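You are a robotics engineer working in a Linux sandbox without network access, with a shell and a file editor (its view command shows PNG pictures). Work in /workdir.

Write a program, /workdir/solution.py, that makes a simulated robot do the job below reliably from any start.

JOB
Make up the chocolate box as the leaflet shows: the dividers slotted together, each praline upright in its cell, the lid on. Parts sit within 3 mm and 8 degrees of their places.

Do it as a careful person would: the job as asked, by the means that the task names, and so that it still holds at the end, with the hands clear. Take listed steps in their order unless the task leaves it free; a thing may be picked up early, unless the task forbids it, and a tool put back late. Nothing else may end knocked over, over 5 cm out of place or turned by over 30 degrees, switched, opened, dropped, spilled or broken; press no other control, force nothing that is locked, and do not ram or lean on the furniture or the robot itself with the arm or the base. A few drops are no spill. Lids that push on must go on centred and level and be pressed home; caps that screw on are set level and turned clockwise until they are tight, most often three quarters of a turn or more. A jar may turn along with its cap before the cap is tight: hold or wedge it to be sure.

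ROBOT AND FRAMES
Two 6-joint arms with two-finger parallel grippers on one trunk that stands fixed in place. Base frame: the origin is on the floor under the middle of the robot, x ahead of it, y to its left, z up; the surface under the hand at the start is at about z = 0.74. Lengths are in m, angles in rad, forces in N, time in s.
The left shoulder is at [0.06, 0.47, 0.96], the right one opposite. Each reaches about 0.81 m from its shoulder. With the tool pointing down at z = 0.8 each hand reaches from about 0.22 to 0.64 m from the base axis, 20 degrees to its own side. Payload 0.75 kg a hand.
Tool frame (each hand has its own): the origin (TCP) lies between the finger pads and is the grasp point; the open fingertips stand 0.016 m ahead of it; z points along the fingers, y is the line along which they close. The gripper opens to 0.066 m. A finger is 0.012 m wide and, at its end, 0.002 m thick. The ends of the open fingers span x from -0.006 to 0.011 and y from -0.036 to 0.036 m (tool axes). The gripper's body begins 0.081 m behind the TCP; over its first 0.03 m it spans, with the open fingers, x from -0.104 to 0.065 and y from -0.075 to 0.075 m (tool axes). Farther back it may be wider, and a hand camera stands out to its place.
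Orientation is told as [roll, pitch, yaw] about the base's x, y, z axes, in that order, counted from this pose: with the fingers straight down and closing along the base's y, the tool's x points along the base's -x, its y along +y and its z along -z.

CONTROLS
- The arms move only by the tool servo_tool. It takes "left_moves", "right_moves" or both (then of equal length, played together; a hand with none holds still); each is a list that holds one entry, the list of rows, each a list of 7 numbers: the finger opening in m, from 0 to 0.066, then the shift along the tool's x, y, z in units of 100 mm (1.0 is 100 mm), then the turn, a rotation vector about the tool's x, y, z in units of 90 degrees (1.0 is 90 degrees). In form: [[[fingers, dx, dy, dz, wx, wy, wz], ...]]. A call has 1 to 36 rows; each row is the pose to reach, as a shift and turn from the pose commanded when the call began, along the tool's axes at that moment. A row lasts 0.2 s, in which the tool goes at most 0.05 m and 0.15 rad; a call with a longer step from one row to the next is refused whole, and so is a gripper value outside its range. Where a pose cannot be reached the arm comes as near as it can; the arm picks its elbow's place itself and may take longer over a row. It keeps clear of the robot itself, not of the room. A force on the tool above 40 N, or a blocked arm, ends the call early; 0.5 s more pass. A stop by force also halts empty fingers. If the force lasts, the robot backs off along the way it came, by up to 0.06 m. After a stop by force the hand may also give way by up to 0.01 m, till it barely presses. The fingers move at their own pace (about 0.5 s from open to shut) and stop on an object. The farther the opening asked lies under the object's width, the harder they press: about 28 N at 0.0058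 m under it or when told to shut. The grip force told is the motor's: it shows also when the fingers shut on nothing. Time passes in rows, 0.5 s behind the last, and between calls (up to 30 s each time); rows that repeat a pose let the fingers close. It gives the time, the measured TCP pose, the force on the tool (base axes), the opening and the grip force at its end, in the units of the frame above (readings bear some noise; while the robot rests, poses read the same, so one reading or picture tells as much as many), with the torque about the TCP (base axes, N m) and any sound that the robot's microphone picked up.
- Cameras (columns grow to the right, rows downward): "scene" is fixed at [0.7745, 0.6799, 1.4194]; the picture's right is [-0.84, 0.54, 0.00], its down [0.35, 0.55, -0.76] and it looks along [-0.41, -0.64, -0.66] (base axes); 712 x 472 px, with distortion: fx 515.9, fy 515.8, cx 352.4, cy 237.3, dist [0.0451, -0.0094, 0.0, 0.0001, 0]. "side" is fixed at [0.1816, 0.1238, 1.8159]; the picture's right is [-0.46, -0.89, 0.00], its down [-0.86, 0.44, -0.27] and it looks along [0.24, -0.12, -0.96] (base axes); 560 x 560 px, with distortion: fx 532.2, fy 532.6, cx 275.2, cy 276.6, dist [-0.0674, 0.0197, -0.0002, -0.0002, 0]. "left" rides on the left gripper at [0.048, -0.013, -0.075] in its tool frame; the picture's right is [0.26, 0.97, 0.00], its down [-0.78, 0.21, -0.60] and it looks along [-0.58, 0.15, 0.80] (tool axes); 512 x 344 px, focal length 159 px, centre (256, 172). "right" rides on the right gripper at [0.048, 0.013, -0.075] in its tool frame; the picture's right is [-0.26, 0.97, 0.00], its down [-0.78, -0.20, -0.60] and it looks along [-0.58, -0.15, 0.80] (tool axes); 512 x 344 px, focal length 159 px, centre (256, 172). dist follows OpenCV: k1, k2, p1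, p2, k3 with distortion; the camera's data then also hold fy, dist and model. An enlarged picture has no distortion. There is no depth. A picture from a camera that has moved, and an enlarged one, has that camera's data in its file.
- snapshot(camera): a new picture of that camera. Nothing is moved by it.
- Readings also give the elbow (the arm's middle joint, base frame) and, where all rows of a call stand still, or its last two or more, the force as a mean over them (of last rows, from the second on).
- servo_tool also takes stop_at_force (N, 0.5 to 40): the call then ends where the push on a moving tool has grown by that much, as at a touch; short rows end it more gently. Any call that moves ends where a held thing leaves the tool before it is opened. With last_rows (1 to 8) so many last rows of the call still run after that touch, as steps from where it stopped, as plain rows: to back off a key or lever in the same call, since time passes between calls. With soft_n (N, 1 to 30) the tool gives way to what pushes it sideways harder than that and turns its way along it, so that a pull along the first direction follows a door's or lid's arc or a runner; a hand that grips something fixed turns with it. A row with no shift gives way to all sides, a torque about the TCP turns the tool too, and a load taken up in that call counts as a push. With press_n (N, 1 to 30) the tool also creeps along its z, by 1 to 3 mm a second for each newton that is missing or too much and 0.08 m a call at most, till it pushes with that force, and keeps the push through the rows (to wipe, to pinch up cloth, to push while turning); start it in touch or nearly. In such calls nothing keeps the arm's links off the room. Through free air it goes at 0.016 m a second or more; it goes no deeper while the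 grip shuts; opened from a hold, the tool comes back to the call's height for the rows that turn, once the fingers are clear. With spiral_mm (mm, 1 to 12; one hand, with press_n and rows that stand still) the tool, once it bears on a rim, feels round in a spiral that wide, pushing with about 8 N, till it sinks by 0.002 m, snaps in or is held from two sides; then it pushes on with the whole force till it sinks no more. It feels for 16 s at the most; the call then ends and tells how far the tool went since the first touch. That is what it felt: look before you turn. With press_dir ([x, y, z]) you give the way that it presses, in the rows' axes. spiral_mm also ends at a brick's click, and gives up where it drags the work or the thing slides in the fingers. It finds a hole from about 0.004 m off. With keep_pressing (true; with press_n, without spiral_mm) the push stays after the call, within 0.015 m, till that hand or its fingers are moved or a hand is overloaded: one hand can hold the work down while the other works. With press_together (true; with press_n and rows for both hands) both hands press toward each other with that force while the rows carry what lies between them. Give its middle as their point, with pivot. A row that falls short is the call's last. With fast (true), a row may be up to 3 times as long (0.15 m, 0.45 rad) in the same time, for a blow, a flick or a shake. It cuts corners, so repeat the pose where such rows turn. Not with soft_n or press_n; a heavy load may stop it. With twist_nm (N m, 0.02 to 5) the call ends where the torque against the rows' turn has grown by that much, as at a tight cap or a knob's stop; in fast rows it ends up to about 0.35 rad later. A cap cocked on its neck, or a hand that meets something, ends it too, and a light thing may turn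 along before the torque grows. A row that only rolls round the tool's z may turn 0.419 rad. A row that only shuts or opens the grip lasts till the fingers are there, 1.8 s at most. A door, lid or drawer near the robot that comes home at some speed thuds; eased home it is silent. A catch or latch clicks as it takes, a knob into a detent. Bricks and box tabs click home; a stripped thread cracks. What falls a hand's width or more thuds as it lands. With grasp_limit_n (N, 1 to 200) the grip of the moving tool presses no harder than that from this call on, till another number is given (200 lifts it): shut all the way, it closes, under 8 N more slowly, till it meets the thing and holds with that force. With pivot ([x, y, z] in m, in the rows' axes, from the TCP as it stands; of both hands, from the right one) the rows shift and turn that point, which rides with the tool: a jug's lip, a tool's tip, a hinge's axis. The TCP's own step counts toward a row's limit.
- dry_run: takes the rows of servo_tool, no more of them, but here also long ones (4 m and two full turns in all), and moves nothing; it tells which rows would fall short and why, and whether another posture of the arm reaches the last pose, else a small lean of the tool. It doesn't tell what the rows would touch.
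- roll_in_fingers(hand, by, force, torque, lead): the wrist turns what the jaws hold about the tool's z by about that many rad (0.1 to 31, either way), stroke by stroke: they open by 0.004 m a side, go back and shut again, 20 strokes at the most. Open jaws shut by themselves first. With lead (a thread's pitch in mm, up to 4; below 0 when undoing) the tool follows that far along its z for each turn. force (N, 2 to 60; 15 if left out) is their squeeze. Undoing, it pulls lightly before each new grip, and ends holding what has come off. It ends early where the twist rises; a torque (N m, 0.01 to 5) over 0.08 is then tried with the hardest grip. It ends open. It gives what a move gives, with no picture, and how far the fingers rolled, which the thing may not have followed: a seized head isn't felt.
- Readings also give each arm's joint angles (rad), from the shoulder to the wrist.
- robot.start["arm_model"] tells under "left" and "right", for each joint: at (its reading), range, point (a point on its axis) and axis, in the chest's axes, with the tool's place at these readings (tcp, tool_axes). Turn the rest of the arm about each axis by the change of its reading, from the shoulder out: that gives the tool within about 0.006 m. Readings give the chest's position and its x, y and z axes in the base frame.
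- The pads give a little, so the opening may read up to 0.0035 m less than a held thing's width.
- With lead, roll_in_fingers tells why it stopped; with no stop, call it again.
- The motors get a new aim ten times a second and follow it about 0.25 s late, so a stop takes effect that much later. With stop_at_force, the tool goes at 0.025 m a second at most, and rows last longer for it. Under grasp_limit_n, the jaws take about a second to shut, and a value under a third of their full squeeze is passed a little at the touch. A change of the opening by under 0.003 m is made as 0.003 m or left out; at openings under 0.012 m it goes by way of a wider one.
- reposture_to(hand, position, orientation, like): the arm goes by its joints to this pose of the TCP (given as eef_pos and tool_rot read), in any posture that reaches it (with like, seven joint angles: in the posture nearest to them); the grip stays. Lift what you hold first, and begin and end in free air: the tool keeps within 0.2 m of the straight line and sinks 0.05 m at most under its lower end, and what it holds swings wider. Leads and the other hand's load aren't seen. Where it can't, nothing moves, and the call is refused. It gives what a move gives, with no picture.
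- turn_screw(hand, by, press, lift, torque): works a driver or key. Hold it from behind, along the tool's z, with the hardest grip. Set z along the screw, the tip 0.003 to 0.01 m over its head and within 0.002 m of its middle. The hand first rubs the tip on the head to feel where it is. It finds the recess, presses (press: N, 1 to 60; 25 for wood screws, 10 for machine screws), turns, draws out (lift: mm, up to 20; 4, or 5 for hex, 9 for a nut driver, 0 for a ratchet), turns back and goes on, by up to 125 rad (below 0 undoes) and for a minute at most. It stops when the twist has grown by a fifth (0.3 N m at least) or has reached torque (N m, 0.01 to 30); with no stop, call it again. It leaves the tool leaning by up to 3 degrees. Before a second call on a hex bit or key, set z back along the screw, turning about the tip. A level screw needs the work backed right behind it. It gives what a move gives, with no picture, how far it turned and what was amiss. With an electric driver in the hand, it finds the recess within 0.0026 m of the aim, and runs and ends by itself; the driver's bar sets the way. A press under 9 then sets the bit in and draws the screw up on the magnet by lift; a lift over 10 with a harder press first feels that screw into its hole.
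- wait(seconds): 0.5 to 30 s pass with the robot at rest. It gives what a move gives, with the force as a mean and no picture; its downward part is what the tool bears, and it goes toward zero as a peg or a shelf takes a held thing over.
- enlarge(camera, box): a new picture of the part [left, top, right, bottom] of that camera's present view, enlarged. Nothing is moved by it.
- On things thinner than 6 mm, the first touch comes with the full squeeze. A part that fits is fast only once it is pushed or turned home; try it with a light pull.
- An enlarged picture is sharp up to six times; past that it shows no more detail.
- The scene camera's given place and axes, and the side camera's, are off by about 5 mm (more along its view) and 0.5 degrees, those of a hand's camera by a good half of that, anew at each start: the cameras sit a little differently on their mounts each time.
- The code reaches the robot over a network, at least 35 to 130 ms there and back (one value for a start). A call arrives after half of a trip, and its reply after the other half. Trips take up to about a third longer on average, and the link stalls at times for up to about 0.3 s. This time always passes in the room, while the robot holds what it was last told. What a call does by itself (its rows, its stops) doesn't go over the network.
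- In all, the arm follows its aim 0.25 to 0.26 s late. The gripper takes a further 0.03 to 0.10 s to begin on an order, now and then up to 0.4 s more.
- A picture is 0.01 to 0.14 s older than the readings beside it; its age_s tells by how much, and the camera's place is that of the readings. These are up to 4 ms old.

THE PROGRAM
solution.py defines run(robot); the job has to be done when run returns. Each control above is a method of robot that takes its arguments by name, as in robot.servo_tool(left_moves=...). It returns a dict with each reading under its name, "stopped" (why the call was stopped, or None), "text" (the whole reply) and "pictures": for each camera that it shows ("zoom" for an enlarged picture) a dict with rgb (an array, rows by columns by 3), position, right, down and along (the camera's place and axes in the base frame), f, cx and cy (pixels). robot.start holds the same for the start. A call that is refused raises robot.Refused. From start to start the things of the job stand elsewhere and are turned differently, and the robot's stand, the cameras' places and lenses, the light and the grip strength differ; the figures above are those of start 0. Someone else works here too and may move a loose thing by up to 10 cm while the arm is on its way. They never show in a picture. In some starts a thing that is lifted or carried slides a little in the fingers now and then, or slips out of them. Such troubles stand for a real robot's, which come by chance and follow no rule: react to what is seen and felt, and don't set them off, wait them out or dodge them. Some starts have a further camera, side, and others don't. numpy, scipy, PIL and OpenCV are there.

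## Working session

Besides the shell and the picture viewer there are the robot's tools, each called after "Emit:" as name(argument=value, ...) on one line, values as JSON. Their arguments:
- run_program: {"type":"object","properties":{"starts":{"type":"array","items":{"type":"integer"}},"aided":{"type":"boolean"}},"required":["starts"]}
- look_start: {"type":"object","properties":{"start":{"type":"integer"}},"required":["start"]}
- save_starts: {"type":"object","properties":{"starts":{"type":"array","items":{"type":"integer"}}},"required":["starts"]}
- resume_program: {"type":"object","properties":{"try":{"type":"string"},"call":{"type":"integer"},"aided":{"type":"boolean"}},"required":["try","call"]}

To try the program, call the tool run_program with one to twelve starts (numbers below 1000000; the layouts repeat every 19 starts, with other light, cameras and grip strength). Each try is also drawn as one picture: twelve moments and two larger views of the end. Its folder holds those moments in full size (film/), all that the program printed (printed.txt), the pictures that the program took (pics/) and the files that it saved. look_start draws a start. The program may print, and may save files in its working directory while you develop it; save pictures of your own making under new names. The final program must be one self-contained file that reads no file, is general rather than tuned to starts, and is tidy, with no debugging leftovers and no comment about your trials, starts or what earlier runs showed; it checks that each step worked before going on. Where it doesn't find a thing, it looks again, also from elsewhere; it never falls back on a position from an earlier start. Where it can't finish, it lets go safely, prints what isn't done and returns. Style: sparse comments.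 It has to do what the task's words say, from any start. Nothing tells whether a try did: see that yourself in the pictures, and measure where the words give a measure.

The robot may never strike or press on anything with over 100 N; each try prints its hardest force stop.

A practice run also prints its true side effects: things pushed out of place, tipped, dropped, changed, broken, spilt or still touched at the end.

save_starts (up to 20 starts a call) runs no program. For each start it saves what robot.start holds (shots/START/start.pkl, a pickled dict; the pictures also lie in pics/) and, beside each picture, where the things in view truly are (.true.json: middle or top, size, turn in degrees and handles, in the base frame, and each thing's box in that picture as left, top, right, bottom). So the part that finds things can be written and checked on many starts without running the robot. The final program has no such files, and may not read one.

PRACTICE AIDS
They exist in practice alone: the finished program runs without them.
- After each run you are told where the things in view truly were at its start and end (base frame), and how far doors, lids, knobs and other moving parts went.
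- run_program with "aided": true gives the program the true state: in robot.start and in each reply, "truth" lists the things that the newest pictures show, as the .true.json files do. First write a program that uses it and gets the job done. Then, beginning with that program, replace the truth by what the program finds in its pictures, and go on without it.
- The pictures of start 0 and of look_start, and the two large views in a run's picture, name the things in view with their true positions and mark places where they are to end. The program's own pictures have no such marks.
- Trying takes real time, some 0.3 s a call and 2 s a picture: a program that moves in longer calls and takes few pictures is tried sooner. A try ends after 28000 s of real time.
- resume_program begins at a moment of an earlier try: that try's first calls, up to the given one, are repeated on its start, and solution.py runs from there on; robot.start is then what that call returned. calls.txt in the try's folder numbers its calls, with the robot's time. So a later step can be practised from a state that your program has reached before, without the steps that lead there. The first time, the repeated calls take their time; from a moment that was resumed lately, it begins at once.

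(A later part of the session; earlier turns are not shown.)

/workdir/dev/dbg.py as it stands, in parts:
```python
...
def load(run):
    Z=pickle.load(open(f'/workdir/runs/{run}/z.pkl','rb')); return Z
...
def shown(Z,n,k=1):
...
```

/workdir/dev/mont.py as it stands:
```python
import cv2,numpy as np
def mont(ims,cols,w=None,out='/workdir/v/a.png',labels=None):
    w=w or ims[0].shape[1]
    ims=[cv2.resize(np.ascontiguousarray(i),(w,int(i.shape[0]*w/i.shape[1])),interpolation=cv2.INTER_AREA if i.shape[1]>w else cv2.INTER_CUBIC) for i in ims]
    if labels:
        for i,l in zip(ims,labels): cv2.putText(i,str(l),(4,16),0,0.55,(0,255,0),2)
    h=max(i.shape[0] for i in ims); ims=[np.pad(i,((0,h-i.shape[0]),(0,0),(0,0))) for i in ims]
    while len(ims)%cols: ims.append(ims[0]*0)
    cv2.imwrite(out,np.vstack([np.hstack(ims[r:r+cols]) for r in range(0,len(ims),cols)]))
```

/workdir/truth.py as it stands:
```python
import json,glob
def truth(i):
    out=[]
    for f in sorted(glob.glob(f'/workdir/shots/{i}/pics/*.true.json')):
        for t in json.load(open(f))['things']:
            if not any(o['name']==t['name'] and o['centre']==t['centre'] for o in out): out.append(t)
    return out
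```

```bash
cd /workdir && for s in 246 301 302 304 306; do echo "== $s"; grep -n -E "DROP|examine|PICK_OUT|IN_THE_WAY|stand_up|STOP|SHORTFALL|PACK|take |no view|STRAY|gripped|Trouble" runs/054_start$s/log.txt | tail -32 | cut -c1-220; done
```

```text
== 246
281:PACK 3 [-60.  -20.   14.2] 3.6 [array([75., 20.]), array([-240.,   20.])]
282:take 3 155 [-0.59 -0.59  1.31] 1 0.84 0.73
284:  gripped 24.0 [ 2.03  0.   17.64] 4.3
286:DROP 4 3 [-17. -56.   0.]
287:examine [157, 158] [310.  52. 754.] 3 [311.98  55.91 751.47] 12 0.77 0.52
288:PACK 3 [-60.  -20.   14.2] 3.7 [array([89., 20.]), array([-240.,   20.])]
289:take 3 159 [-1.2  -1.67  2.23] 2 0.79 0.66
291:  gripped 24.4 [ 2.11  0.   16.13] 5.6
300:PACK 4 [-20.  -20.   14.2] 3.2 [array([75., 15.]), array([90., 15.])]
301:take 4 164 [-1.19 -0.33  1.36] 0 0.34 0.88
303:  gripped 24.4 [ 3.74  0.   17.37] 5.3
312:PACK 2 [ 20.  -20.   14.2] 3.1 [array([60., 15.]), array([90., 15.])]
313:take 2 169 [-0.73  0.01  1.07] 2 0.92 0.91
315:  gripped 24.4 [ 2.16  0.   17.3 ] 2.7
316:STOP right stopped in row 5 (right hand): the held thing left the tool; the commanded pose is now the measured one [8.  4.8 1.3] 745.3 <[ 556.2 -150.6  822.5] [-42.9 159.1   5.7]>
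317:STOP right stopped in row 1 (right hand): the held thing left the tool; the commanded pose is now the measured one [5.9 3.2 1.2] 746.4 <[ 556.  -150.7  822.4] [-42.9 159.2   5.7]>
319:examine [171, 172] [ 550. -148.  754.] 2 [ 548.51 -148.83  756.83] 2 1.01 0.75
320:PACK 2 [ 20.  -20.   14.2] 3.2 [array([60., 15.]), array([90., 15.])]
321:take 2 173 [-1.05 -0.21  1.56] 2 0.95 0.87
323:  gripped 24.8 [ 1.62  0.   15.94] 3.5
325:DROP 6 2 [97.  0.  0.]
326:examine [175, 176] [264. 132. 754.] 2 [273.87 123.52 751.25] 68 -1.21 0.0
327:examine [177, 178] [434.  38. 754.] 2 [438.46  42.55 750.9 ] 2 0.77 0.62
328:IN_THE_WAY [96.2  -3.36 13.84] [0.05410524673947051]
329:IN_THE_WAY [96.32 23.69 14.06] []
343:    return self.stand_up(sweet)
345:  File "solution.py", line 1874, in stand_up
349:    return self.stand_up(self.in_the_way(sweet, stuck), stuck)
351:  File "solution.py", line 1874, in stand_up
355:    return self.stand_up(self.in_the_way(sweet, stuck), stuck)
358:    raise Trouble("a praline is out of reach")
359:<run_path>.Trouble: a praline is out of reach
== 301
421:examine [318, 319] [540. 342. 754.] 1 [540.17 346.17 718.49] 78 -0.72 0.0
422:examine [320, 321] [476. 184. 754.] 1 [467.18 175.27 739.07] 70 -0.83 0.0
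423:examine [322, 323] [308. 392. 754.] 1 [326.55 396.26 758.17] 7 -0.63 0.07
424:examine [325, 326] [250.  98. 754.] 1 [262.4   97.74 766.61] 44 -0.48 0.11
425:SHORTFALL ["right hand out of reach, approached as far as the arm can: row 2 (row 2: the arm would meet the robot's body; short by 0.009 m and 0.017 rad)"]
426:STOP right None [ 3.8  9.8 -6.2] 1468.3 <[215.8  56.3 829.6] [-113.9  109.5   38. ]>
428:examine [343, 344] [402. 302. 754.] 1 [398.89 294.56 745.6 ] 115 -0.92 0.0
429:examine [345, 346] [488. 416. 754.] 1 [487.82 417.88 716.16] 78 -0.69 0.0
430:examine [347, 348] [654. 238. 754.] 1 [637.29 235.64 746.4 ] 56 -0.94 0.0
431:examine [349, 350] [ 630. -162.  754.] 1 [ 613.49 -165.21  748.16] 50 -0.97 0.0
432:examine [351, 352] [544. 352. 754.] 1 [544.11 355.75 717.74] 78 -0.72 0.0
433:examine [353, 354] [252.   0. 754.] 1 [266.87  -2.39 766.15] 81 -0.48 0.13
434:examine [355, 356] [254. -50. 754.] 1 [275.51 -40.12 738.45] 2 -0.23 0.1
435:examine [357, 358] [250.  88. 754.] 1 [264.8   95.42 752.5 ] 41 -0.51 0.04
440:STRAY [359, 361] [] ('TRUE', [('red ', [-94.0, 7.0, 10.0], 0)])
449:examine [372, 373] [ 630. -164.  754.] 1 [ 644.01 -150.44  720.44] 43 -0.7 0.0
450:examine [374, 375] [450. -80. 754.] 1 [465.04 -65.84 698.51] 68 -0.61 0.0
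451:examine [394, 395] [310. 122. 754.] 1 [308.59 124.54 752.1 ] 43 0.18 0.41
452:examine [396, 397] [398. 280. 754.] 1 [407.17 268.19 724.76] 75 -0.73 0.11
453:examine [398, 399] [468. 296. 754.] 1 [469.81 289.52 744.96] 108 -0.9 0.15
454:examine [400, 401] [488. 416. 754.] 1 [487.75 418.1  716.11] 78 -0.71 0.0
455:examine [402, 403] [466. 274. 754.] 1 [467.87 280.5  722.07] 115 -0.74 0.0
456:examine [404, 405] [486. 394. 754.] 1 [485.83 396.92 717.05] 78 -0.7 0.0
457:examine [406, 407] [402. 302. 754.] 1 [404.3  290.61 744.12] 106 -0.9 0.14
458:examine [408, 409] [534. 280. 754.] 1 [535.34 285.72 720.25] 65 -0.74 0.0
459:examine [410, 411] [654. 238. 754.] 1 [637.9  236.79 745.34] 56 -0.92 0.0
460:examine [412, 413] [546. 352. 754.] 1 [546.09 355.83 717.63] 78 -0.72 0.0
461:examine [414, 415] [252.   2. 754.] 1 [271.33   2.31 757.91] 107 -0.49 0.2
462:examine [416, 417] [254. -56. 754.] 1 [270.77 -44.76 741.3 ] 26 -0.42 0.13
463:examine [418, 419] [250.  82. 754.] 1 [267.47  86.61 756.65] 71 -0.4 0.2
477:    raise Trouble("a praline is not found")
478:<run_path>.Trouble: a praline is not found
== 302
293:STOP right None [ -3.8 -11.    0.2] 744.8 <[217.3  62.4 837.9] [-120.9  125.6   29. ]>
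295:SHORTFALL ["right hand out of reach, approached as far as the arm can: row 5 (row 5: the arm would meet the robot's body; short by 0.021 m and 0.07 rad)"]
296:STOP right None [12.9 19.  -0.3] 749.2 <[144.5  18.  848.7] [ 109.3 -142.1   -1.7]>
298:examine [192, 193] [442. 344. 754.] 3 [442.44 348.97 719.11] 78 -0.72 0.0
299:examine [194, 195] [512. 240. 754.] 3 [514.29 246.48 722.14] 78 -0.75 0.0
300:examine [196, 197] [628. 132. 754.] 3 [633.02 128.79 746.42] 34 -0.97 0.0
301:examine [198, 199] [210. 678. 754.] 3 [220.84 669.15 726.29] 76 -0.73 0.0
302:examine [200, 201] [440. 366. 754.] 3 [438.48 371.67 717.26] 74 -0.65 0.09
307:STRAY [202, 204] [] ('TRUE', [('red ', [72.0, 60.0, 10.0], 0), ('blue', [-94.0, -5.0, 12.0], 0)])
316:examine [215, 216] [ 466. -378.  754.] 4 [ 464.85 -377.19  758.07] 1 0.79 0.84
317:examine [217, 218] [376. -14. 754.] 1 [376.5   -8.64 751.27] 13 0.73 0.42
318:examine [219, 220] [ 518. -178.  754.] 2 [ 521.83 -175.58  758.63] 2 0.85 0.61
319:examine [221, 222] [ 604. -266.  754.] 3 [ 599.67 -263.02  755.23] 80 -1.0 0.0
320:examine [223, 224] [ 532. -160.  754.] 2 [ 522.88 -175.09  758.58] 23 0.92 0.43
321:examine [226, 227] [660. 156. 754.] 3 [670.63 144.06 722.25] 34 -0.78 0.0
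322:examine [228, 229] [512. 214. 754.] 3 [514.25 221.12 723.81] 78 -0.75 0.0
323:examine [230, 231] [452. 122. 754.] 3 [443.05 114.84 734.11] 70 -0.77 0.0
324:examine [232, 233] [ 522. -404.  754.] 3 [ 521.84 -406.34  716.3 ] 81 -0.68 0.0
325:examine [235, 236] [622. 120. 754.] 3 [605.42 126.22 747.82] 56 -1.02 0.0
326:examine [253, 254] [252. 122. 754.] 3 [252.72 118.   760.11] 62 -0.21 0.26
327:examine [255, 256] [442. 344. 754.] 3 [442.99 348.69 718.48] 78 -0.71 0.0
328:examine [257, 258] [376. 236. 754.] 3 [366.87 227.85 737.91] 70 -0.82 0.0
329:examine [259, 260] [444. 244. 754.] 3 [428.93 245.56 747.65] 78 -1.0 0.0
330:examine [261, 262] [512. 238. 754.] 3 [514.09 244.95 722.96] 83 -0.73 0.0
331:examine [263, 264] [628. 132. 754.] 3 [633.92 126.26 739.37] 34 -0.92 0.0
332:examine [265, 266] [378. 212. 754.] 3 [369.   204.16 735.8 ] 70 -0.79 0.0
333:examine [267, 268] [440. 366. 754.] 3 [429.09 356.62 764.11] 18 -1.19 0.0
334:examine [269, 270] [444. 222. 754.] 3 [428.12 226.31 748.53] 78 -1.02 0.0
335:examine [271, 272] [510. 314. 754.] 3 [510.65 319.13 719.64] 78 -0.72 0.0
336:examine [273, 274] [210. 678. 754.] 3 [220.98 669.67 727.38] 81 -0.76 0.0
350:    raise Trouble("a praline is not found")
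351:<run_path>.Trouble: a praline is not found
== 304
293:examine [191, 192] [414. 272. 754.] 3 [407.44 269.99 741.66] 107 -0.89 0.12
294:examine [193, 194] [718. -84. 754.] 3 [732.07 -70.07 726.56] 30 -0.77 0.0
295:examine [212, 213] [508. 390. 754.] 3 [507.29 392.94 718.02] 78 -0.71 0.0
296:examine [214, 215] [262. 724. 754.] 3 [269.95 715.31 736.34] 68 -0.78 0.0
297:examine [216, 217] [560. 322. 754.] 3 [560.04 326.58 718.92] 78 -0.71 0.0
302:STRAY [218, 220] [] ('TRUE', [('blue', [-100.0, -35.0, 11.0], 138), ('red ', [-99.0, 16.0, 10.0], 0)])
311:stand_up 23 [ 98. -10.  15.] [ 456. -212.  746.]
312:take 2 230 [-0.11  0.2   0.92] 25 1.0 0.88
314:  gripped 24.8 [ 2.37 -0.   11.6 ] 4.4
316:examine [231, 232] [ 456. -212.  757.] 2 [ 456.74 -212.14  756.95] 3 0.93 0.74
317:PICK_OUT left 1 [-100.19   15.27   10.83] 40 [-10.   0.] 0.0
318:take 1 233 [ 0.04 -0.09  3.18] 2 0.81 0.89
320:  gripped 24.4 [ 1.63 -0.   14.21] 3.2
322:examine [234, 235] [432. 116. 751.] 1 [431.77 117.34 750.8 ] 6 0.94 0.79
323:examine [237, 238] [ 458. -212.  754.] 2 [ 456.76 -212.23  757.09] 6 0.97 0.75
324:examine [239, 240] [ 524. -280.  754.] 4 [ 521.96 -281.15  757.02] 2 0.83 0.79
325:examine [241, 242] [664. -74. 754.] 3 [677.63 -60.72 724.93] 30 -0.73 0.0
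326:examine [243, 244] [ 504. -108.  754.] 3 [ 490.79 -104.96  738.83] 73 -0.82 0.0
327:examine [245, 246] [ 450. -120.  754.] 1 [ 440.95 -112.92  734.81] 68 -0.79 0.0
328:examine [265, 266] [430. 118. 754.] 1 [432.18 117.08 750.32] 6 0.9 0.62
329:examine [267, 268] [286. 140. 754.] 3 [277.21 136.34 758.05] 138 -0.07 0.31
330:examine [269, 270] [508. 390. 754.] 3 [507.53 392.53 716.98] 78 -0.69 0.0
331:examine [271, 272] [410. 258. 754.] 3 [407.16 261.06 740.58] 78 -0.93 0.0
332:examine [273, 274] [414. 280. 754.] 3 [418.8  266.88 740.01] 73 -0.83 0.07
333:examine [275, 276] [504. 368. 754.] 3 [503.75 371.52 718.07] 78 -0.7 0.0
334:examine [277, 278] [476. 252. 754.] 3 [477.84 259.17 722.97] 83 -0.74 0.0
335:examine [279, 280] [546. 250. 754.] 3 [547.54 256.34 721.43] 83 -0.73 0.0
336:examine [281, 282] [262. 724. 754.] 3 [269.83 714.95 736.81] 76 -0.78 0.0
337:examine [283, 284] [482. 274. 754.] 3 [479.81 270.13 746.8 ] 84 -0.99 0.06
338:examine [285, 286] [560. 322. 754.] 3 [560.24 326.76 718.68] 78 -0.7 0.0
352:    raise Trouble("a praline is not found")
353:<run_path>.Trouble: a praline is not found
== 306
449:examine [470, 471] [408. 256. 754.] 1 [413.14 242.47 727.88] 121 -0.77 0.0
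450:examine [472, 473] [476. 384. 754.] 1 [476.14 387.2  717.48] 78 -0.72 0.0
451:examine [474, 475] [542. 330. 754.] 1 [542.55 334.37 718.66] 78 -0.72 0.0
452:examine [476, 477] [256. 724. 754.] 1 [263.85 715.01 737.74] 68 -0.85 0.0
453:examine [478, 479] [252.  86. 754.] 1 [265.65  87.43 764.56] 95 -0.53 0.12
454:examine [480, 481] [624. 194. 754.] 1 [607.4  195.36 746.42] 56 -0.93 0.0
455:examine [482, 483] [252.   2. 754.] 1 [267.62   2.66 763.06] 86 -0.51 0.16
460:STRAY [484, 486] [] ('TRUE', [('red ', [-95.0, 16.0, 10.0], 0), ('gold', [95.0, -9.0, 10.0], 0)])
469:PACK 2 [ 20.  -20.   14.2] 2.4 [array([180.,   5.]), array([-135.,    5.])]
470:take 2 496 [-0.04 -0.1   1.57] 1 0.88 0.79
472:  gripped 24.1 [ 1.38  0.   15.69] 5.4
481:examine [502, 503] [ 676. -268.  754.] 1 [ 687.88 -254.84  721.95] 50 -0.74 0.0
482:examine [504, 505] [ 616. -208.  754.] 1 [ 610.95 -213.96  735.55] 50 -0.86 0.0
483:examine [506, 507] [344. 134. 754.] 1 [327.9  131.63 760.11] 46 0.05 0.12
484:examine [508, 509] [368. 158. 754.] 1 [357.72 171.82 744.55] 97 -0.54 0.13
485:examine [510, 511] [300. -76. 754.] 1 [292.05 -61.69 742.73] 62 -0.94 0.05
486:examine [514, 515] [618.  26. 754.] 1 [631.92  12.34 722.45] 34 -0.71 0.0
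487:examine [532, 533] [324. 128. 754.] 1 [320.75 121.04 763.54] 16 0.31 0.27
488:examine [534, 535] [408. 256. 754.] 1 [414.65 241.86 726.83] 121 -0.76 0.0
489:examine [536, 537] [408. 234. 754.] 1 [412.23 225.97 724.71] 119 -0.78 0.0
490:examine [538, 539] [474. 262. 754.] 1 [476.03 268.76 722.72] 78 -0.75 0.0
491:examine [540, 541] [476. 384. 754.] 1 [476.17 387.16 717.29] 65 -0.71 0.0
492:examine [542, 543] [476. 362. 754.] 1 [476.54 365.9  717.38] 78 -0.7 0.0
493:examine [544, 545] [474. 240. 754.] 1 [476.42 247.04 723.58] 70 -0.75 0.0
494:examine [546, 547] [542. 330. 754.] 1 [542.63 334.31 718.21] 73 -0.72 0.0
495:examine [548, 549] [540. 256. 754.] 1 [541.74 262.11 720.87] 78 -0.73 0.0
496:examine [550, 551] [254. 724. 754.] 1 [261.95 714.95 737.87] 68 -0.85 0.0
497:examine [552, 553] [252.  92. 754.] 1 [267.46  93.42 756.95] 83 -0.55 0.12
498:examine [554, 555] [624. 194. 754.] 1 [607.31 195.2  746.53] 56 -0.93 0.0
499:examine [556, 557] [252.   2. 754.] 1 [270.14   2.14 757.79] 98 -0.44 0.19
513:    raise Trouble("a praline is not found")
514:<run_path>.Trouble: a praline is not found
```

```bash
cd /workdir && cat src/55_pralines_seen.py src/60_cell.py; sed -n 1,150p src/50_find.py
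```

```text
def along_axis(p, axis):
    """A pose with this z axis."""
    spin = np.cross(UP, axis) if axis[2] > -0.9999 else np.array([1.0, 0, 0])
    return Pose(p, turn(spin / (norm(spin) + 1e-9) * np.arccos(np.clip(axis[2], -1, 1))))


def directions(count):
    z, angle = np.linspace(1, -1, count), np.arange(count) * 2.39996
    return np.c_[np.sqrt(1 - z * z) * np.cos(angle), np.sqrt(1 - z * z) * np.sin(angle), z]


class Patch:
    """The part of a view around a point, seen straight on, rated for cup and for each dome; others' colours don't count."""

    SIDE, GRAIN = 84, 0.7 * MM

    def __init__(self, view, point, others):
        self.eye, distance = view.pose.p, norm(point - view.pose.p)
        self.pose = along_axis(self.eye, (point - self.eye) / distance)
        self.f = distance / self.GRAIN
        u = (np.arange(2 * self.SIDE) - self.SIDE + 0.5) / 2 / self.f
        pixels = view.project(self.pose @ (np.dstack([*np.meshgrid(u, u), np.ones((len(u), len(u)))]) * distance))
        rgb, shown = view.colours(pixels), view.shows(pixels)
        pale = likeness(rgb, WHITE)
        outskirts = shown & (np.hypot(*np.meshgrid(u, u)) * distance > 0.02)
        ground = np.percentile(pale[outskirts], 70) if shown.mean() > 0.5 else 9
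        maps = {stuff: likeness(rgb, stuff) for stuff in (CUP, RED, GOLD, BLUE)}
        coloured = np.maximum.reduce(list(maps.values()))
        maps[WHITE] = 0.35 * (1 - coloured) + 0.65 * ramp(pale - ground, 0.1, 0.3) * (1 - coloured)
        for stuff in (RED, GOLD, BLUE):
            maps[stuff] = np.maximum(maps[stuff], 0.5 * ramp(rgb.max(-1), 215, 245) * ramp(pale - ground, 0.1, 0.3))
        shrink = partial(cv2.resize, dsize=(self.SIDE, self.SIDE), interpolation=cv2.INTER_AREA)
        self.maps = {stuff: shrink(((2 * like - 1) * shown).astype(np.float32)) for stuff, like in maps.items()}
        for part, pose in [(part, pose) for shape, pose in others for part in shape if part.stuff in maps]:
            self.maps[part.stuff] -= self.mask(part, pose) * np.maximum(self.maps[part.stuff], 0)

    def mask(self, part, pose):
        q = self.pose.inv @ (pose @ part.corners)
        pixels = q[:, :2] / q[:, 2:] * self.f + (self.SIDE - 1) / 2
        outline = cv2.convexHull(np.round(pixels * 8).astype(np.int32))
        return cv2.fillConvexPoly(np.zeros((self.SIDE, self.SIDE), np.uint8), outline, 1, cv2.LINE_8, 3)

    def masks(self, colour, pose):
        """Where the cup and the dome would show."""
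        cup, dome = (self.mask(part, pose) for part in PRALINE[colour])
        if (self.eye - pose.p) @ pose.R[:, 2] > 0:
            return cup > dome, dome > 0
        return cup > 0, dome > cup

    def score(self, colour, pose):
        cup, dome = self.masks(colour, pose)
        return (self.maps[CUP][cup].sum() + self.maps[colour][dome].sum()) * (self.GRAIN / (12.3 * MM)) ** 2 / np.pi

    def match(self, colour, pose):
        """Best score with the praline shifted across the view, and the ray to it there."""
        edge = self.SIDE // 2 - 24
        scores = sum(cv2.matchTemplate(self.maps[stuff], mask[edge:-edge, edge:-edge].astype(np.float32), cv2.TM_CCORR)
                     for stuff, mask in zip((CUP, colour), self.masks(colour, pose)))
        _, best, _, at = cv2.minMaxLoc(scores)
        return best, self.pose.R @ np.r_[(np.array(at) - edge) / self.f, 1]


def nearest_point(eyes, rays, guess):
    """Where the rays meet, leaning on the guess's height."""
    rows = [np.eye(3) - np.outer(ray, ray) / (ray @ ray) for ray in rays]
    prior = np.diag([1e-6, 1e-6, 0.02])
    return np.linalg.solve(sum(rows) + prior, sum(row @ eye for row, eye in zip(rows, eyes)) + prior @ guess)


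class Praline:
    """Colour and pose of the praline near a point; real tells whether there is one."""

    def __init__(self, views, point, colours=tuple(DOMES), axes=directions(120), height=5 * MM, others=()):
        patches, found = [Patch(view, point, others) for view in views], []
        for colour in colours:
            for axis in axes:
                scores, rays = zip(*[patch.match(colour, along_axis(point, axis)) for patch in patches])
                found.append((sum(scores), colour, axis, rays))
        found.sort(key=lambda each: -each[0])
        self.quality, sigma = -9, (height, height, height, 0.2, 0.2, 1e-3)
        for _, colour, axis, rays in found[:4]:
            guess = along_axis(nearest_point([patch.eye for patch in patches], rays, point), axis)
            fit = Fit(views, PRALINE[colour], guess, [CUP, colour], sigma, (2.5, 1.5, 1), 2 * MM, others)
            quality = np.mean([patch.score(colour, fit.pose) for patch in patches])
            if quality > self.quality:
                self.quality, self.colour, self.pose, self.fit = quality, colour, fit.pose, fit
        self.real = self.fit.share > 0.25 and max(self.quality, 0) + self.fit.share > 0.65


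# ---------------------------------------------------------------- the robot at its table

HIGH = 0.87
CALIBRATION_VIEWS = [(0, 0, 0, 0.27), (0.5, 0, 0.8, 0.2), (0.5, 0.25, -1.0, 0.28), (0, 0.1, -1.5, 0.25),
                     (-0.5, 0, -0.8, 0.2), (-0.5, 0.25, 1.0, 0.28), (0, 0.1, 1.5, 0.2), (0, 0.35, 0, 0.22)]
SURVEY_POINTS = [(0.3, 0.52), (0.5, 0.52), (0.54, 0.28), (0.4, 0.36), (0.26, 0.33), (0.27, 0.17), (0.34, 0.04), (0.52, 0.05)]


def lowest(pose):
    return min((pose @ hull)[:, 2].min() for hull in HAND_HULLS + finger_hulls(WIDE))


def corners(shape, pose):
    return pose @ np.vstack([part.corners for part in shape])


def level(pose, z):
    return flat(*pose.p[:2], z, pose.yaw)


def turned_like(pose, model):
    """The one of a symmetric thing's two poses that lies nearer to the model's."""
    return pose if pose.R[:, 0] @ model.R[:, 0] >= 0 else pose @ flat(0, 0, 0, np.pi)


class Cell:
    def __init__(self, robot):
        self.robot = robot
        self.left, self.right = self.arms = [Arm(robot, side) for side in ("left", "right")]
        self.fixed_cameras = [name for name in ("scene", "side") if name in robot.start["pictures"]]
        self.box = None

    def view_of(self, picture, arm=None):
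        view = View(picture)
        if arm:
            view.rgb *= arm.balance
            view.q = arm.chain.joints(view.pose @ arm.given_mount.inv, arm.q)
            view.q = arm.q if view.q is None else view.q
            view.pose = arm.chain.pose(view.q + arm.offsets) @ arm.mount
        self.mask(view, arm)
        PICS.append(dict(picture,rgb=cv2.imencode('.png',picture['rgb'],[16,6])[1],pose=(view.pose.p,view.pose.R),hidden=cv2.imencode('.png',view.hidden)[1],tag=(getattr(self,'tag',''),arm and arm.side),arms=[(a.pose.p,a.pose.R,a.gap) for a in self.arms])); view.n=len(PICS)-1  #DBG
        return view

    def mask(self, view, arm):
        view.hidden[:] = 0
        for each in self.arms:
            hulls = [view.pose @ arm.mount.inv @ hull for hull in finger_hulls(arm.gap)] if each is arm else each.hulls()
            for hull in hulls:
                if view.depth(hull).min() > (-1 if each is arm else 0):
                    view.paint(view.hidden, hull)

    def look(self, arm):
        return self.view_of(self.robot.snapshot(camera=arm.side)["pictures"][arm.side], arm)

    def look_fixed(self):
        return [self.view_of(self.robot.snapshot(camera=name)["pictures"][name]) for name in self.fixed_cameras]

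    def zoom(self, arm, points, margin=8 * MM):
        lens = arm.lens
        lens.pose = arm.camera
        depth = np.maximum(lens.depth(points), 0.04)[:, None]
        pixels, spare = lens.project(points), margin * lens.f / depth
        low, high = np.clip((pixels - spare).min(0), 0, lens.size), np.clip((pixels + spare).max(0), 0, lens.size)
        half = lens.size / 2 * np.clip(((high - low) / lens.size).max(), 1 / 6, 1)
        middle = np.clip((low + high) / 2, half, lens.size - half)
        box = [int(round(v)) for v in (*(middle - half), *(middle + half))]
        return self.view_of(self.robot.enlarge(camera=arm.side, box=box)["pictures"]["zoom"], arm)

    def viewpoint(self, arm, target, distance, side=0.0, slant=0.0, roll=0.0, ahead=0.15):
        """A pose from which the hand's camera sees the target; more slanted and farther off as the reach demands."""
        for far in distance * np.array([1, 1.25, 1.55, 1.9]):
            spot, poses = arm.mount.p + far * np.array([-np.sin(ahead), 0, np.cos(ahead)]), []
            for lean in np.arange(0, 1.2, 0.05):
                R = about_z(arm.bearing(target) + side) @ turn([0, -lean, 0]) @ pointing_down(roll)
                pose = Pose(target - R @ spot, R)
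                if len(poses) <= round(slant / 0.05) and lowest(pose) > TABLE + 0.065 and arm.can(pose, 0.57):
                    poses.append(pose)
            if poses:
                return poses[-1]
        return None

    def travel(self, arm, goal, **options):
        """Up, across and down, clear of everything on the table."""
        reach = 0.015 if min(lowest(goal), lowest(arm.pose)) < TABLE + 0.055 else 0.1
        if norm((goal.p - arm.pose.p)[:2]) < reach and norm(turn_of(goal.R @ arm.pose.R.T)) < 0.15:
            return arm.line(goal, **options)
        self.rise(arm)
        arm.swing(goal + UP * max(0, HIGH - 0.05 - lowest(goal)))
        if lowest(goal) < HIGH - 0.05:
            arm.line(goal, **options)

    def visit(self, arm, pose):
        """Goes to a viewpoint, if there is one; tells whether the hand got there."""
        try:
            return pose is not None and not self.travel(arm, pose)
        except Stopped:
            return False

    def rise(self, arm):
        missing = HIGH - 0.05 - lowest(arm.pose)
        if missing > 5 * MM:
            arm.line(arm.pose + UP * missing)

    def park(self, arm):
        pose = Pose(arm.chain.shoulder + [0.25, 0, 0.02], pointing_down(0))
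        if norm(pose.p - arm.pose.p) > 0.03:
            self.travel(arm, pose)

    def calibrate(self):
        """Finds the box, and from several views of it the joints' offsets and the cameras' mounts."""
        for arm in self.arms:
            self.park(arm)
        candidates = box_candidates(self.look_fixed())
        for _ in range(7):
            for arm in self.arms:
                arm.offsets, arm.mount = np.zeros(6), arm.given_mount
            candidates = candidates or box_candidates(self.survey())
            if candidates:
                self.box, sightings = candidates.pop(0), []
                # The last round shows that the box has not been moved meanwhile.
                rounds = (self.left, 8, 5), (self.right, 8, 5), (self.left, 2, 1)
                if all(self.calibrate_arm(arm, sightings, views) >= needed for arm, views, needed in rounds):
                    return
                candidates = box_candidates(self.look_fixed()) if len(sightings) > 2 else candidates
        raise Trouble("the box is not found")

    def calibrate_arm(self, arm, sightings, count):
        """Adds sightings of the box; tells how many of them agree with the rest."""
        tips, before, misfit = [], len(sightings), np.zeros(0)
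        for number, (side, slant, roll, distance) in enumerate(CALIBRATION_VIEWS[:count]):
            if not self.visit(arm, self.viewpoint(arm, self.box.p + UP * RIM / 2, distance, side, slant, roll)):
                continue
            if count > 2 and len(tips) < 3:
                tips.append(self.zoom(arm, corners(fingertips(arm.gap), arm.pose + arm.pose.R[:, 2] * 0.008), 0))
                self.find_fingertips(arm, tips)
            view = self.look(arm)
            guesses = [self.box] if len(sightings) > before else box_candidates([view])
            fits = [Fit([view], BOX, turned_like(guess, self.box), [RED], FREE, (20, 12, 6, 3), 4 * MM)
                    for guess in guesses if norm(guess.p - self.box.p) < 0.13]
            fit = max(fits, key=lambda f: f.share, default=None)
            log('cal',arm.side,number,view.n,fit and (fit.pose,round(fit.share,2)))  #DBG
            if fit and fit.share > 0.5:
                view = self.zoom(arm, corners(BOX, fit.pose))
                fit = Fit([view], BOX, fit.pose, [RED], FREE, (4, 2, 1))
                log('   ',view.n,fit.pose,round(fit.share,2),fit.count)  #DBG
                if fit.share > 0.7 and fit.count > 150:
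                    spread = np.linalg.inv(fit.info + 1e-3 * np.eye(6)) + np.diag([0.4 * MM] * 3 + [0.08 * DEG] * 3) ** 2
                    sightings.append((arm, view.q, view.pose.inv @ fit.pose, np.linalg.cholesky(np.linalg.inv(spread)).T))
                    misfit = self.adjust(sightings)
                    log('    misfit',misfit.round(1))  #DBG
            if number >= 2 and len(sightings) == before or (misfit > 8).any():
                break
        self.park(arm)
        return 0 if (misfit > 8).any() else (misfit[before:] < 3).sum()

    def find_fingertips(self, arm, views):
        tip = np.array(cuboid((-14, 18), (-8, 12), (3, 24))) * MM + [0, arm.gap / 2, 0]
        for view in views:
            view.pose = arm.given_mount
            view.hidden[:] = 1
            for s in (-1, 1):
                view.paint(view.hidden, tip * [1, s, 1], 0)
        fit = Fit(views, fingertips(arm.gap), Pose(), [DARK], [4 * MM] * 3 + [1e-4] * 3, (5, 3, 1.5, 1), 0.7 * MM)
        log('tips',fit.pose,round(fit.share,2))  #DBG
        arm.mount_guess = (fit.pose.inv @ arm.given_mount, 0.4 * MM) if fit.share > 0.6 else (arm.given_mount, 3 * MM)

    def adjust(self, sightings):
        arms = [arm for arm in self.arms if any(s[0] is arm for s in sightings)]
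        scale = np.concatenate([[3 * DEG] * 6 + [arm.mount_guess[1]] * 3 + [0.3 * DEG] * 3 for arm in arms]
                               + [[0.1, 0.1, 0.5]])
        guess = self.box

        def misses(x):
            values = x * scale
            for arm, own in zip(arms, values[:-3].reshape(-1, 12)):
                arm.offsets, arm.mount = own[:6], moved(own[6:]) @ arm.mount_guess[0]
            self.box = flat(*(guess.p[:2] + values[-3:-1]), TABLE, guess.yaw + values[-1])
            return np.concatenate([weight @ ((arm.chain.pose(q + arm.offsets) @ arm.mount @ seen).inv @ self.box).vector
                                   for arm, q, seen, weight in sightings] + [x])

        x = least_squares(misses, np.zeros(len(scale)), loss="soft_l1", f_scale=2, diff_step=None, ftol=1e-4).x
        return np.sqrt((misses(x)[:-len(x)].reshape(-1, 6) ** 2).mean(1))

    def survey(self, arms=None):
        views = []
        for arm in arms or self.arms:
            for x, y in SURVEY_POINTS:
                if self.visit(arm, self.viewpoint(arm, np.array([x, y * arm.outward, TABLE]), 0.3)):
                    views.append(self.look(arm))
            self.park(arm)
        return views


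# ---------------------------------------------------------------- finding things on the table

CELL = 2 * MM
GRID = np.dstack(np.meshgrid(np.arange(0.16, 0.78, CELL), np.arange(-0.68, 0.76, CELL), indexing="ij"))
STANDING = (0.02, 0.02, 0.5 * MM, 0.003, 0.003, 0.2)
FREE = (0.02, 0.02, 0.02, 0.08, 0.08, 0.2)


def rectified(view, z):
    """The picture as seen from above at height z, and how much each cell of it counts."""
    points = np.dstack([GRID, np.full(GRID.shape[:2], z)])
    pixels, depth = view.project(points), view.depth(points)
    steep = (view.pose.p[2] - z) / np.linalg.norm(points - view.pose.p, axis=-1)
    detail = np.minimum(view.f * CELL / np.maximum(depth, 0.05), 1.5)
    return view.colours(pixels), view.shows(pixels) * (depth > 0.05) * (steep > 0.4) * detail ** 2 * steep ** 3


def overhead(views, z, *measures):
    totals, weights = np.zeros((len(measures), *GRID.shape[:2])), 1e-3
    for view in views:
        rgb, weight = rectified(view, z)
        for total, measure in zip(totals, measures):
            total += weight * (measure(rgb) if callable(measure) else likeness(rgb, measure))
        weights = weights + weight
    return (totals / weights).astype(np.float32)


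def footprint(pose, length, width):
    local = (GRID - pose.p[:2]) @ pose.R[:2, :2]
    return (np.abs(local) < np.array([length, width]) * MM / 2).all(-1)


def matches(score, z, count, apart, yaws=np.arange(0, 180, 5) * DEG):
    """Best places of a pattern; score gets a function that averages a map over a zone of the pattern."""
    x, y = np.meshgrid(*[np.arange(-55, 56) * CELL / MM] * 2, indexing="ij")
    best, best_yaw = np.full(GRID.shape[:2], -9.0), np.zeros(GRID.shape[:2])
    for yaw in yaws:
        u, v = np.abs(x * np.cos(yaw) + y * np.sin(yaw)), np.abs(y * np.cos(yaw) - x * np.sin(yaw))

        def mean(layer, zone):
            mask = zone(u, v).astype(np.float32)
            return cv2.filter2D(layer, -1, mask / mask.sum(), borderType=cv2.BORDER_CONSTANT)

        mean.yaw = yaw
        value = score(mean)
        best_yaw[value > best] = yaw
        best = np.maximum(best, value)
    found = []
    for _ in range(count):
        at = np.unravel_index(best.argmax(), best.shape)
        found.append((float(best[at]), flat(*GRID[at], z, best_yaw[at])))
        best[np.linalg.norm(GRID - GRID[at], axis=-1) < apart] = -9
    return found


def border(length, width, inner, outer):
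    def zone(u, v):
        beyond = np.maximum(u - length / 2, v - width / 2)
        return (beyond > inner) & (beyond < outer)
    return zone


def box_candidates(views, packed=False):
    red, gold = overhead(views, TABLE + RIM / 2, RED, GOLD)

    def score(mean):
        value = mean(red, border(163, 83, -5, 3)) - mean(red, border(163, 83, 15, 25))
        return value if packed else value - mean(red + gold, lambda u, v: (u < 55) & (v < 15))

    return [pose for value, pose in matches(score, TABLE, 3, 0.06) if value > 0.2]


def lid_candidates(views):
    """The best ribbon with red roses beside it."""
    red, gold = overhead(views, BOARD + LID_HEIGHT, RED, GOLD)
    gold = ramp(gold, 0.1, 0.4)

    def beside(u, v):
        return (u < 84) & (v > 16) & (v < 44)

    def score(mean):
        ribbon, beyond = mean(gold, lambda u, v: (u < 84) & (v < 8)), mean(gold, lambda u, v: (abs(u - 94) < 8) & (v < 8))
        return (ribbon - 0.3 * beyond - 2 * mean(gold, beside)) * ramp(mean(red, beside), 0.01, 0.04)

    return [pose for value, pose in matches(score, BOARD, 1, 0) if value > 0.45]


def divider_candidates(views, length, clear):
    gold, mat = overhead(views, BOARD + DIVIDER_HEIGHT - MM, GOLD, MAT)
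    gold = ramp(gold, 0.04, 0.2) * clear

    def beside(u, v):
        return (u < length / 2) & (v > 15) & (v < 22)

    def score(mean):
        def strip(low, high):
            return mean(gold, lambda u, v: (u >= low) & (u < high) & (v < 2.1))

        along = np.min([strip(k * length / 6, (k + 1) * length / 6) for k in range(3)], 0)
        return (along - strip(length / 2 + 3, length / 2 + 13) - mean(gold, beside)) * ramp(mean(mat, beside), 0.1, 0.4)

    log('div',[(round(v,2),(p.p[:2]*1e3).astype(int).tolist()) for v,p in matches(score, BOARD, 2 if length>100 else 5, 0.04, np.arange(0, 180, 3) * DEG)])  #DBG
    return [pose for value, pose in matches(score, BOARD, 3, 0.04, np.arange(0, 180, 3) * DEG) if value > 0.55]


def oddness(rgb):
    """How much a place differs from the ground around it."""
    ground = cv2.medianBlur(rgb.astype(np.uint8), 31) + 12.0
    change = np.log((rgb + 12.0) / ground)
    tint = np.linalg.norm(change - change.mean(-1, keepdims=True), axis=-1)
    return np.maximum.reduce([ramp(tint, 0.15, 0.3), ramp(change.mean(-1), -0.45, -0.75), ramp(change[..., 2], 0.1, 0.3)])


def praline_candidates(views, clear):
    odd = overhead(views, TABLE + 0.018, oddness)[0]

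    def score(mean):
        disc, ring = mean(odd, lambda u, v: np.hypot(u, v) < 12), mean(odd, lambda u, v: np.abs(np.hypot(u, v) - 21) < 2)
        return (disc - 1.5 * ring) * clear

    return [pose.p for value, pose in matches(score, TABLE + 0.014, 14, 0.022, [0]) if value > 0.3]


def ground_marks(views):
    """Where the mats lie, and what the leaflet covers: it is lighter and less yellow than the wood around it."""
    grey, green, blue = overhead(views, BOARD, MAT, lambda rgb: rgb[..., 1], lambda rgb: rgb[..., 2])
    wood = ((grey < 0.1) & (green > 30) & (GRID[..., 0] > 0.35)).astype(np.float32)
    blur = partial(cv2.GaussianBlur, ksize=(0, 0), sigmaX=35)
    green, blue = (light * blur(wood) / (blur(wood * light) + 1e-6) for light in (green, blue))
    paper = cv2.morphologyEx(((green > 1.08) & (blue > 1.1 * green)).astype(np.uint8), cv2.MORPH_OPEN, np.ones((3, 3)))
    _, labels, sizes, _ = cv2.connectedComponentsWithStats(paper * (GRID[..., 0] > 0.56))
    leaflet = (labels > 0) & (sizes[labels, cv2.CC_STAT_WIDTH] * CELL > 0.15) & np.isin(labels, labels[GRID[..., 0] > 0.68])
    mats = cv2.morphologyEx((grey > 0.5).astype(np.uint8), cv2.MORPH_OPEN, np.ones((7, 7))) > 0
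    return mats, np.maximum.accumulate(leaflet)


def table_front(views):
    """How far each place lies behind the table's front edge."""
    colours = np.log(np.dstack(overhead(views, TABLE, *[lambda rgb, k=k: rgb[..., k] for k in range(3)])) + 12)
    jump = np.linalg.norm(colours[3:] - colours[:-3], axis=-1)
    columns = np.flatnonzero(np.abs(GRID[0, :, 1]) < 0.6)
    slopes, rows = np.arange(-4, 5) * 0.01, np.arange(10, 100)
    shifts = np.round(slopes[:, None] * GRID[0, columns, 1] / CELL).astype(int)
    score = np.percentile(jump[np.maximum(rows[:, None, None] + shifts, 0), columns], 35, axis=-1)
    last = np.flatnonzero(score.max(1) > 0.3 * score.max())[-1]
    score[:max(last - 3, 0)] = 0
    row, slope = np.unravel_index(score.argmax(), score.shape)
    return GRID[..., 0] - GRID[rows[row] + 2, 0, 0] - slopes[slope] * GRID[..., 1]
```

```bash
cd /workdir && for s in 301 302 304 306; do echo "== $s"; awk '/^DROP/{print NR": "$0; n=0; p=1; next} p&&/^(examine|PACK|stand_up|PICK_OUT|IN_THE)/{ if ($0 ~ /^examine/) { if ($(NF)>0.15 || $(NF-1)>-0.3) print "    "$0 } else {print "    "$0; p=0} }' runs/054_start$s/log.txt | cut -c1-200; done; cat dev/see.py | head -40; cat dev/dbg.py dev/off.py
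```

```text
== 301
223: DROP 0 1 [-96.   4.   0.]
    examine [127, 128] [306. 126. 754.] 1 [307.25 129.8  750.75] 39 0.27 0.4
    PACK 1 [-60.   20.   14.2] 3.1 [array([133.,  20.]), array([150.,  20.])]
254: DROP 2 3 [-19.  55.   0.]
    examine [141, 142] [360.  46. 754.] 3 [359.37  51.37 750.99] 2 0.31 0.67
    PACK 3 [20.  20.  14.2] 1.9 [array([119.,   5.]), array([135.,   5.])]
291: DROP 4 3 [-52.  55.   0.]
    examine [158, 159] [364.  76. 754.] 3 [366.05  79.88 751.1 ] 2 0.72 0.8
    PICK_OUT left 3 [-45.15  60.22  17.85] 0 [10.  0.] 0.0
328: DROP 6 2 [62. 54.  0.]
    examine [175, 176] [362. -36. 754.] 2 [362.36 -31.57 751.14] 1 0.47 0.4
    stand_up 0 [  0. -10. -10.] [ 376. -168.  746.]
359: DROP 7 1 [-96.  12.   0.]
    examine [190, 191] [308. 124. 754.] 1 [308.82 125.17 751.6 ] 42 0.22 0.36
    examine [196, 197] [252.  62. 754.] 1 [267.44  61.12 751.45] 79 -0.49 0.26
    examine [212, 213] [250.  84. 754.] 1 [271.44  84.66 744.37] 92 -0.49 0.19
    examine [247, 248] [254. -46. 754.] 1 [272.68 -38.36 739.05] 31 -0.31 0.18
    examine [249, 250] [314. 496. 754.] 1 [323.71 483.62 755.92] 34 0.12 0.08
    examine [292, 293] [310. 124. 754.] 1 [304.06 122.63 756.06] 9 0.24 0.46
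    PICK_OUT left 1 [-93.94   1.3   17.47] 0 [-10.   0.] 0.0
== 302
211: DROP 0 1 [74. 57.  0.]
    examine [123, 124] [376. -10. 754.] 1 [376.01  -8.2  750.92] 10 0.74 0.42
    PACK 1 [-60.   20.   14.2] 2.9 [array([98., 15.]), array([150.,  15.])]
242: DROP 2 3 [ 74. -56.   0.]
    examine [137, 138] [270. -60. 754.] 3 [270.91 -59.86 751.89] 6 0.65 0.53
    stand_up 0 [ 30. -10. -10.] [ 376. -238.  746.]
279: DROP 4 3 [-94.  -4.   0.]
    examine [154, 155] [252. 118. 754.] 3 [253.83 122.72 748.3 ] 13 -0.22 0.51
    examine [215, 216] [ 466. -378.  754.] 4 [ 464.85 -377.19  758.07] 1 0.79 0.84
    examine [217, 218] [376. -14. 754.] 1 [376.5   -8.64 751.27] 13 0.73 0.42
    examine [219, 220] [ 518. -178.  754.] 2 [ 521.83 -175.58  758.63] 2 0.85 0.61
    examine [223, 224] [ 532. -160.  754.] 2 [ 522.88 -175.09  758.58] 23 0.92 0.43
    examine [253, 254] [252. 122. 754.] 3 [252.72 118.   760.11] 62 -0.21 0.26
== 304
217: DROP 0 1 [-96.  11.   0.]
    examine [136, 137] [326. 134. 754.] 1 [327.03 139.08 750.23] 40 0.32 0.38
    PACK 1 [-60.   20.   14.2] 3.3 [array([134.,  20.]), array([150.,  20.])]
248: DROP 2 3 [96. -2.  0.]
    examine [150, 151] [308. -58. 754.] 3 [309.32 -56.9  751.95] 11 0.82 0.54
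    PACK 3 [20.  20.  14.2] 2.0 [array([180.,   5.]), array([135.,   5.])]
279: DROP 4 3 [-95.  -6.   0.]
    examine [182, 183] [286. 136. 754.] 3 [282.6  155.41 729.78] 136 -0.08 0.24
    stand_up 23 [ 98. -10.  15.] [ 456. -212.  746.]
== 306
225: DROP 0 1 [-96.  16.   0.]
    examine [149, 150] [318. 132. 754.] 1 [320.63 122.85 762.84] 52 0.34 0.2
    examine [153, 154] [254.  88. 754.] 1 [262.46  72.79 751.75] 83 -0.64 0.31
    examine [169, 170] [296. 132. 754.] 1 [311.06 121.29 765.02] 63 0.17 0.08
    examine [173, 174] [252.  66. 754.] 1 [268.45  63.02 751.47] 72 -0.48 0.23
    examine [176, 177] [308. 134. 754.] 1 [316.1  118.42 768.17] 39 0.25 0.21
    examine [178, 179] [330. 134. 754.] 1 [331.96 134.75 754.61] 47 -0.03 0.04
    PACK 1 [-60.   20.   14.2] 3.2 [array([105.,  20.]), array([150.,  20.])]
287: DROP 2 3 [11. 58.  0.]
    examine [227, 228] [366.  16. 754.] 3 [366.73  19.16 751.08] 2 0.56 0.58
    examine [229, 230] [340. 136. 754.] 1 [327.81 132.62 759.06] 50 -0.07 0.08
    examine [233, 234] [302. 134. 754.] 1 [317.21 119.33 765.52] 33 0.08 0.22
    examine [243, 244] [252.  18. 754.] 1 [270.55  15.43 755.26] 95 -0.57 0.19
    examine [258, 259] [264. -58. 754.] 1 [273.14 -36.14 743.89] 15 -0.2 0.26
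    examine [281, 282] [324. 130. 754.] 1 [319.96 118.87 764.83] 39 0.25 0.15
    PACK 3 [20.  20.  14.2] 2.0 [array([120.,   5.]), array([135.,   5.])]
352: DROP 4 3 [42. 58.  0.]
    examine [313, 314] [364. -12. 754.] 3 [365.25  -9.15 751.58] 2 0.54 0.57
    examine [315, 316] [324. 136. 754.] 1 [320.05 121.34 763.49] 39 0.32 0.19
    examine [321, 322] [300. 134. 754.] 1 [314.91 121.1  765.13] 46 0.03 0.18
    examine [331, 332] [252.  -4. 754.] 1 [271.07  -7.71 755.05] 95 -0.59 0.21
    examine [335, 336] [362. 100. 754.] 1 [341.95 100.26 757.92] 45 -0.24 0.08
    PACK 3 [-60.  -20.   14.2] 4.3 [array([90., 10.]), array([180.,  10.])]
428: DROP 6 2 [97. -9.  0.]
    examine [412, 413] [298. -64. 754.] 2 [297.73 -61.5  750.94] 2 0.9 0.7
    examine [420, 421] [254.  66. 754.] 1 [269.07  63.42 751.42] 72 -0.4 0.23
    examine [441, 442] [304. 134. 754.] 1 [315.63 119.   768.61] 45 0.45 0.2
    examine [443, 444] [340. 134. 754.] 1 [326.25 129.82 760.9 ] 46 0.23 0.08
    examine [450, 451] [286. 134. 754.] 1 [291.95 120.02 750.79] 41 -0.27 0.07
    examine [468, 469] [324. 128. 754.] 1 [320.65 120.62 764.05] 13 0.33 0.26
    examine [482, 483] [252.   2. 754.] 1 [267.62   2.66 763.06] 86 -0.51 0.16
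    PACK 2 [ 20.  -20.   14.2] 2.4 [array([180.,   5.]), array([-135.,    5.])]
from dbg import *
a=sys.argv; ns=[n for s in a[2].split(',') for n in (range(int(s.split('-')[0]),int(s.split('-')[1])+1) if '-' in s else [int(s)])]
show(a[1],ns,int(a[3]) if len(a)>3 else 4,int(a[4]) if len(a)>4 else 480,2 if len(a)>4 and int(a[4])>600 else 1,raw=len(a)>5)
import sys,glob,pickle,time,json
sys.path[:0]=['/workdir','/workdir/dev']
GM=[];LAG=[];TRIM=[];PICS=[]
def log(*a): print(*a)
for _f in sorted(glob.glob('/workdir/src/*.py')): exec(compile(open(_f).read(),_f,'exec'))
from mont import mont
from truth import truth
np.set_printoptions(suppress=True,linewidth=200,precision=2)
Pose.__repr__=lambda s:'<%s %s>'%((s.p*1e3).round(1),np.degrees(turn_of(s.R)).round(1))
def draw(view,items=(),fits=(),k=2,hidden=True):
    im=view.rgb.astype(np.uint8)[...,::-1].copy()
    if hidden: im[view.hidden>0,0]=np.minimum(im[view.hidden>0,0].astype(int)+60,255)
    im=cv2.resize(im,None,fx=k,fy=k,interpolation=cv2.INTER_CUBIC)
    pt=lambda a:tuple(np.round(((a+.5)*k-.5)*16).astype(int))
    for f in fits:
        for v,P,e,n in getattr(f,'marks',[]):
            if v is view:
                for a in e: cv2.circle(im,pt(a),20,(255,0,0),-1,cv2.LINE_AA,4)
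    for shape,pose in items:
        for st in set(p.stuff for p in shape):
            for a in contour(view,shape,pose,st,0.0012,[i for i in items if i[1] is not pose])[1]: cv2.circle(im,pt(a),10,(0,255,0),-1,cv2.LINE_AA,4)
    return im
def start(i): return pickle.load(open(f'/workdir/shots/{i}/start.pkl','rb'))
def load(run):
    Z=pickle.load(open(f'/workdir/runs/{run}/z.pkl','rb')); return Z
def view(Z,n):
    p=dict(Z['pics'][n]); p['rgb']=cv2.imdecode(p['rgb'],1); v=View(p); v.pose=Pose(*p['pose']); v.hidden=cv2.imdecode(p['hidden'],0); v.tag=p['tag']; v.n=n
    v.arms=[(Pose(a[0],a[1]),a[2]) for a in p['arms']]; return v
def views(Z,tag): return [view(Z,n) for n,p in enumerate(Z['pics']) if p['tag'][0]==tag]

def keep(*a): pass
def shown(Z,n,k=1):
    v=view(Z,n); im=draw(v,k=k,hidden=False); pt=lambda a:tuple(np.round(((a+.5)*k-.5)*16).astype(int))
    for d in Z['pics'][n].get('drawn',[]):
        v.pose=Pose(*d['pose'])
        for name,p,R in d['items']:
            if name:
                S=globals()[name[0]]
                for st in set(q.stuff for q in S):
                    for a in contour(v,S,Pose(p,R),st,0.002)[1]: cv2.circle(im,pt(a),10,(0,255,0),-1,cv2.LINE_AA,4)
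        for e in d['marks']:
            for a in e: cv2.circle(im,pt(a),14,(255,0,0),-1,cv2.LINE_AA,4)
    return im
def show(run,ns,cols=4,w=None,k=1,raw=False):
    Z=load(run); mont([draw(view(Z,n),k=k,hidden=False) if raw else shown(Z,n,k) for n in ns],cols,w=w,labels=ns)
from dbg import *
class Fake:
    class Refused(Exception): pass
    def __init__(s,n): s.start=start(n%19)
    def reposture_to(s,**k): raise s.Refused()
def table(run):
    Z=load(run); T=Table(Fake(int(run.split('start')[1])))
    for a,(o,p,R) in zip(T.arms,Z['cal']): a.offsets=o; a.mount=Pose(p,R)
    A=views(Z,'finding the parts'); T.box=Pose(*Z['box']); T.front=table_front(A); T.mats,T.leaflet=ground_marks(A)
    return T,Z
```

```bash
cd /workdir/dev && python3 -c "
from dbg import *
ims=[];L=[]
for run,ns in (('054_start301',[190,191,394,395]),('054_start302',[154,155,253,254]),('054_start304',[182,183,267,268]),('054_start306',[149,150,532,533])):
    Z=load(run)
    for n in ns: ims.append(shown(Z,n)); L.append(run[-3:]+' %d %s'%(n,Z['pics'][n]['tag'][1]))
mont(ims,4,w=400,labels=L)
"
```

```text
(no output)
```

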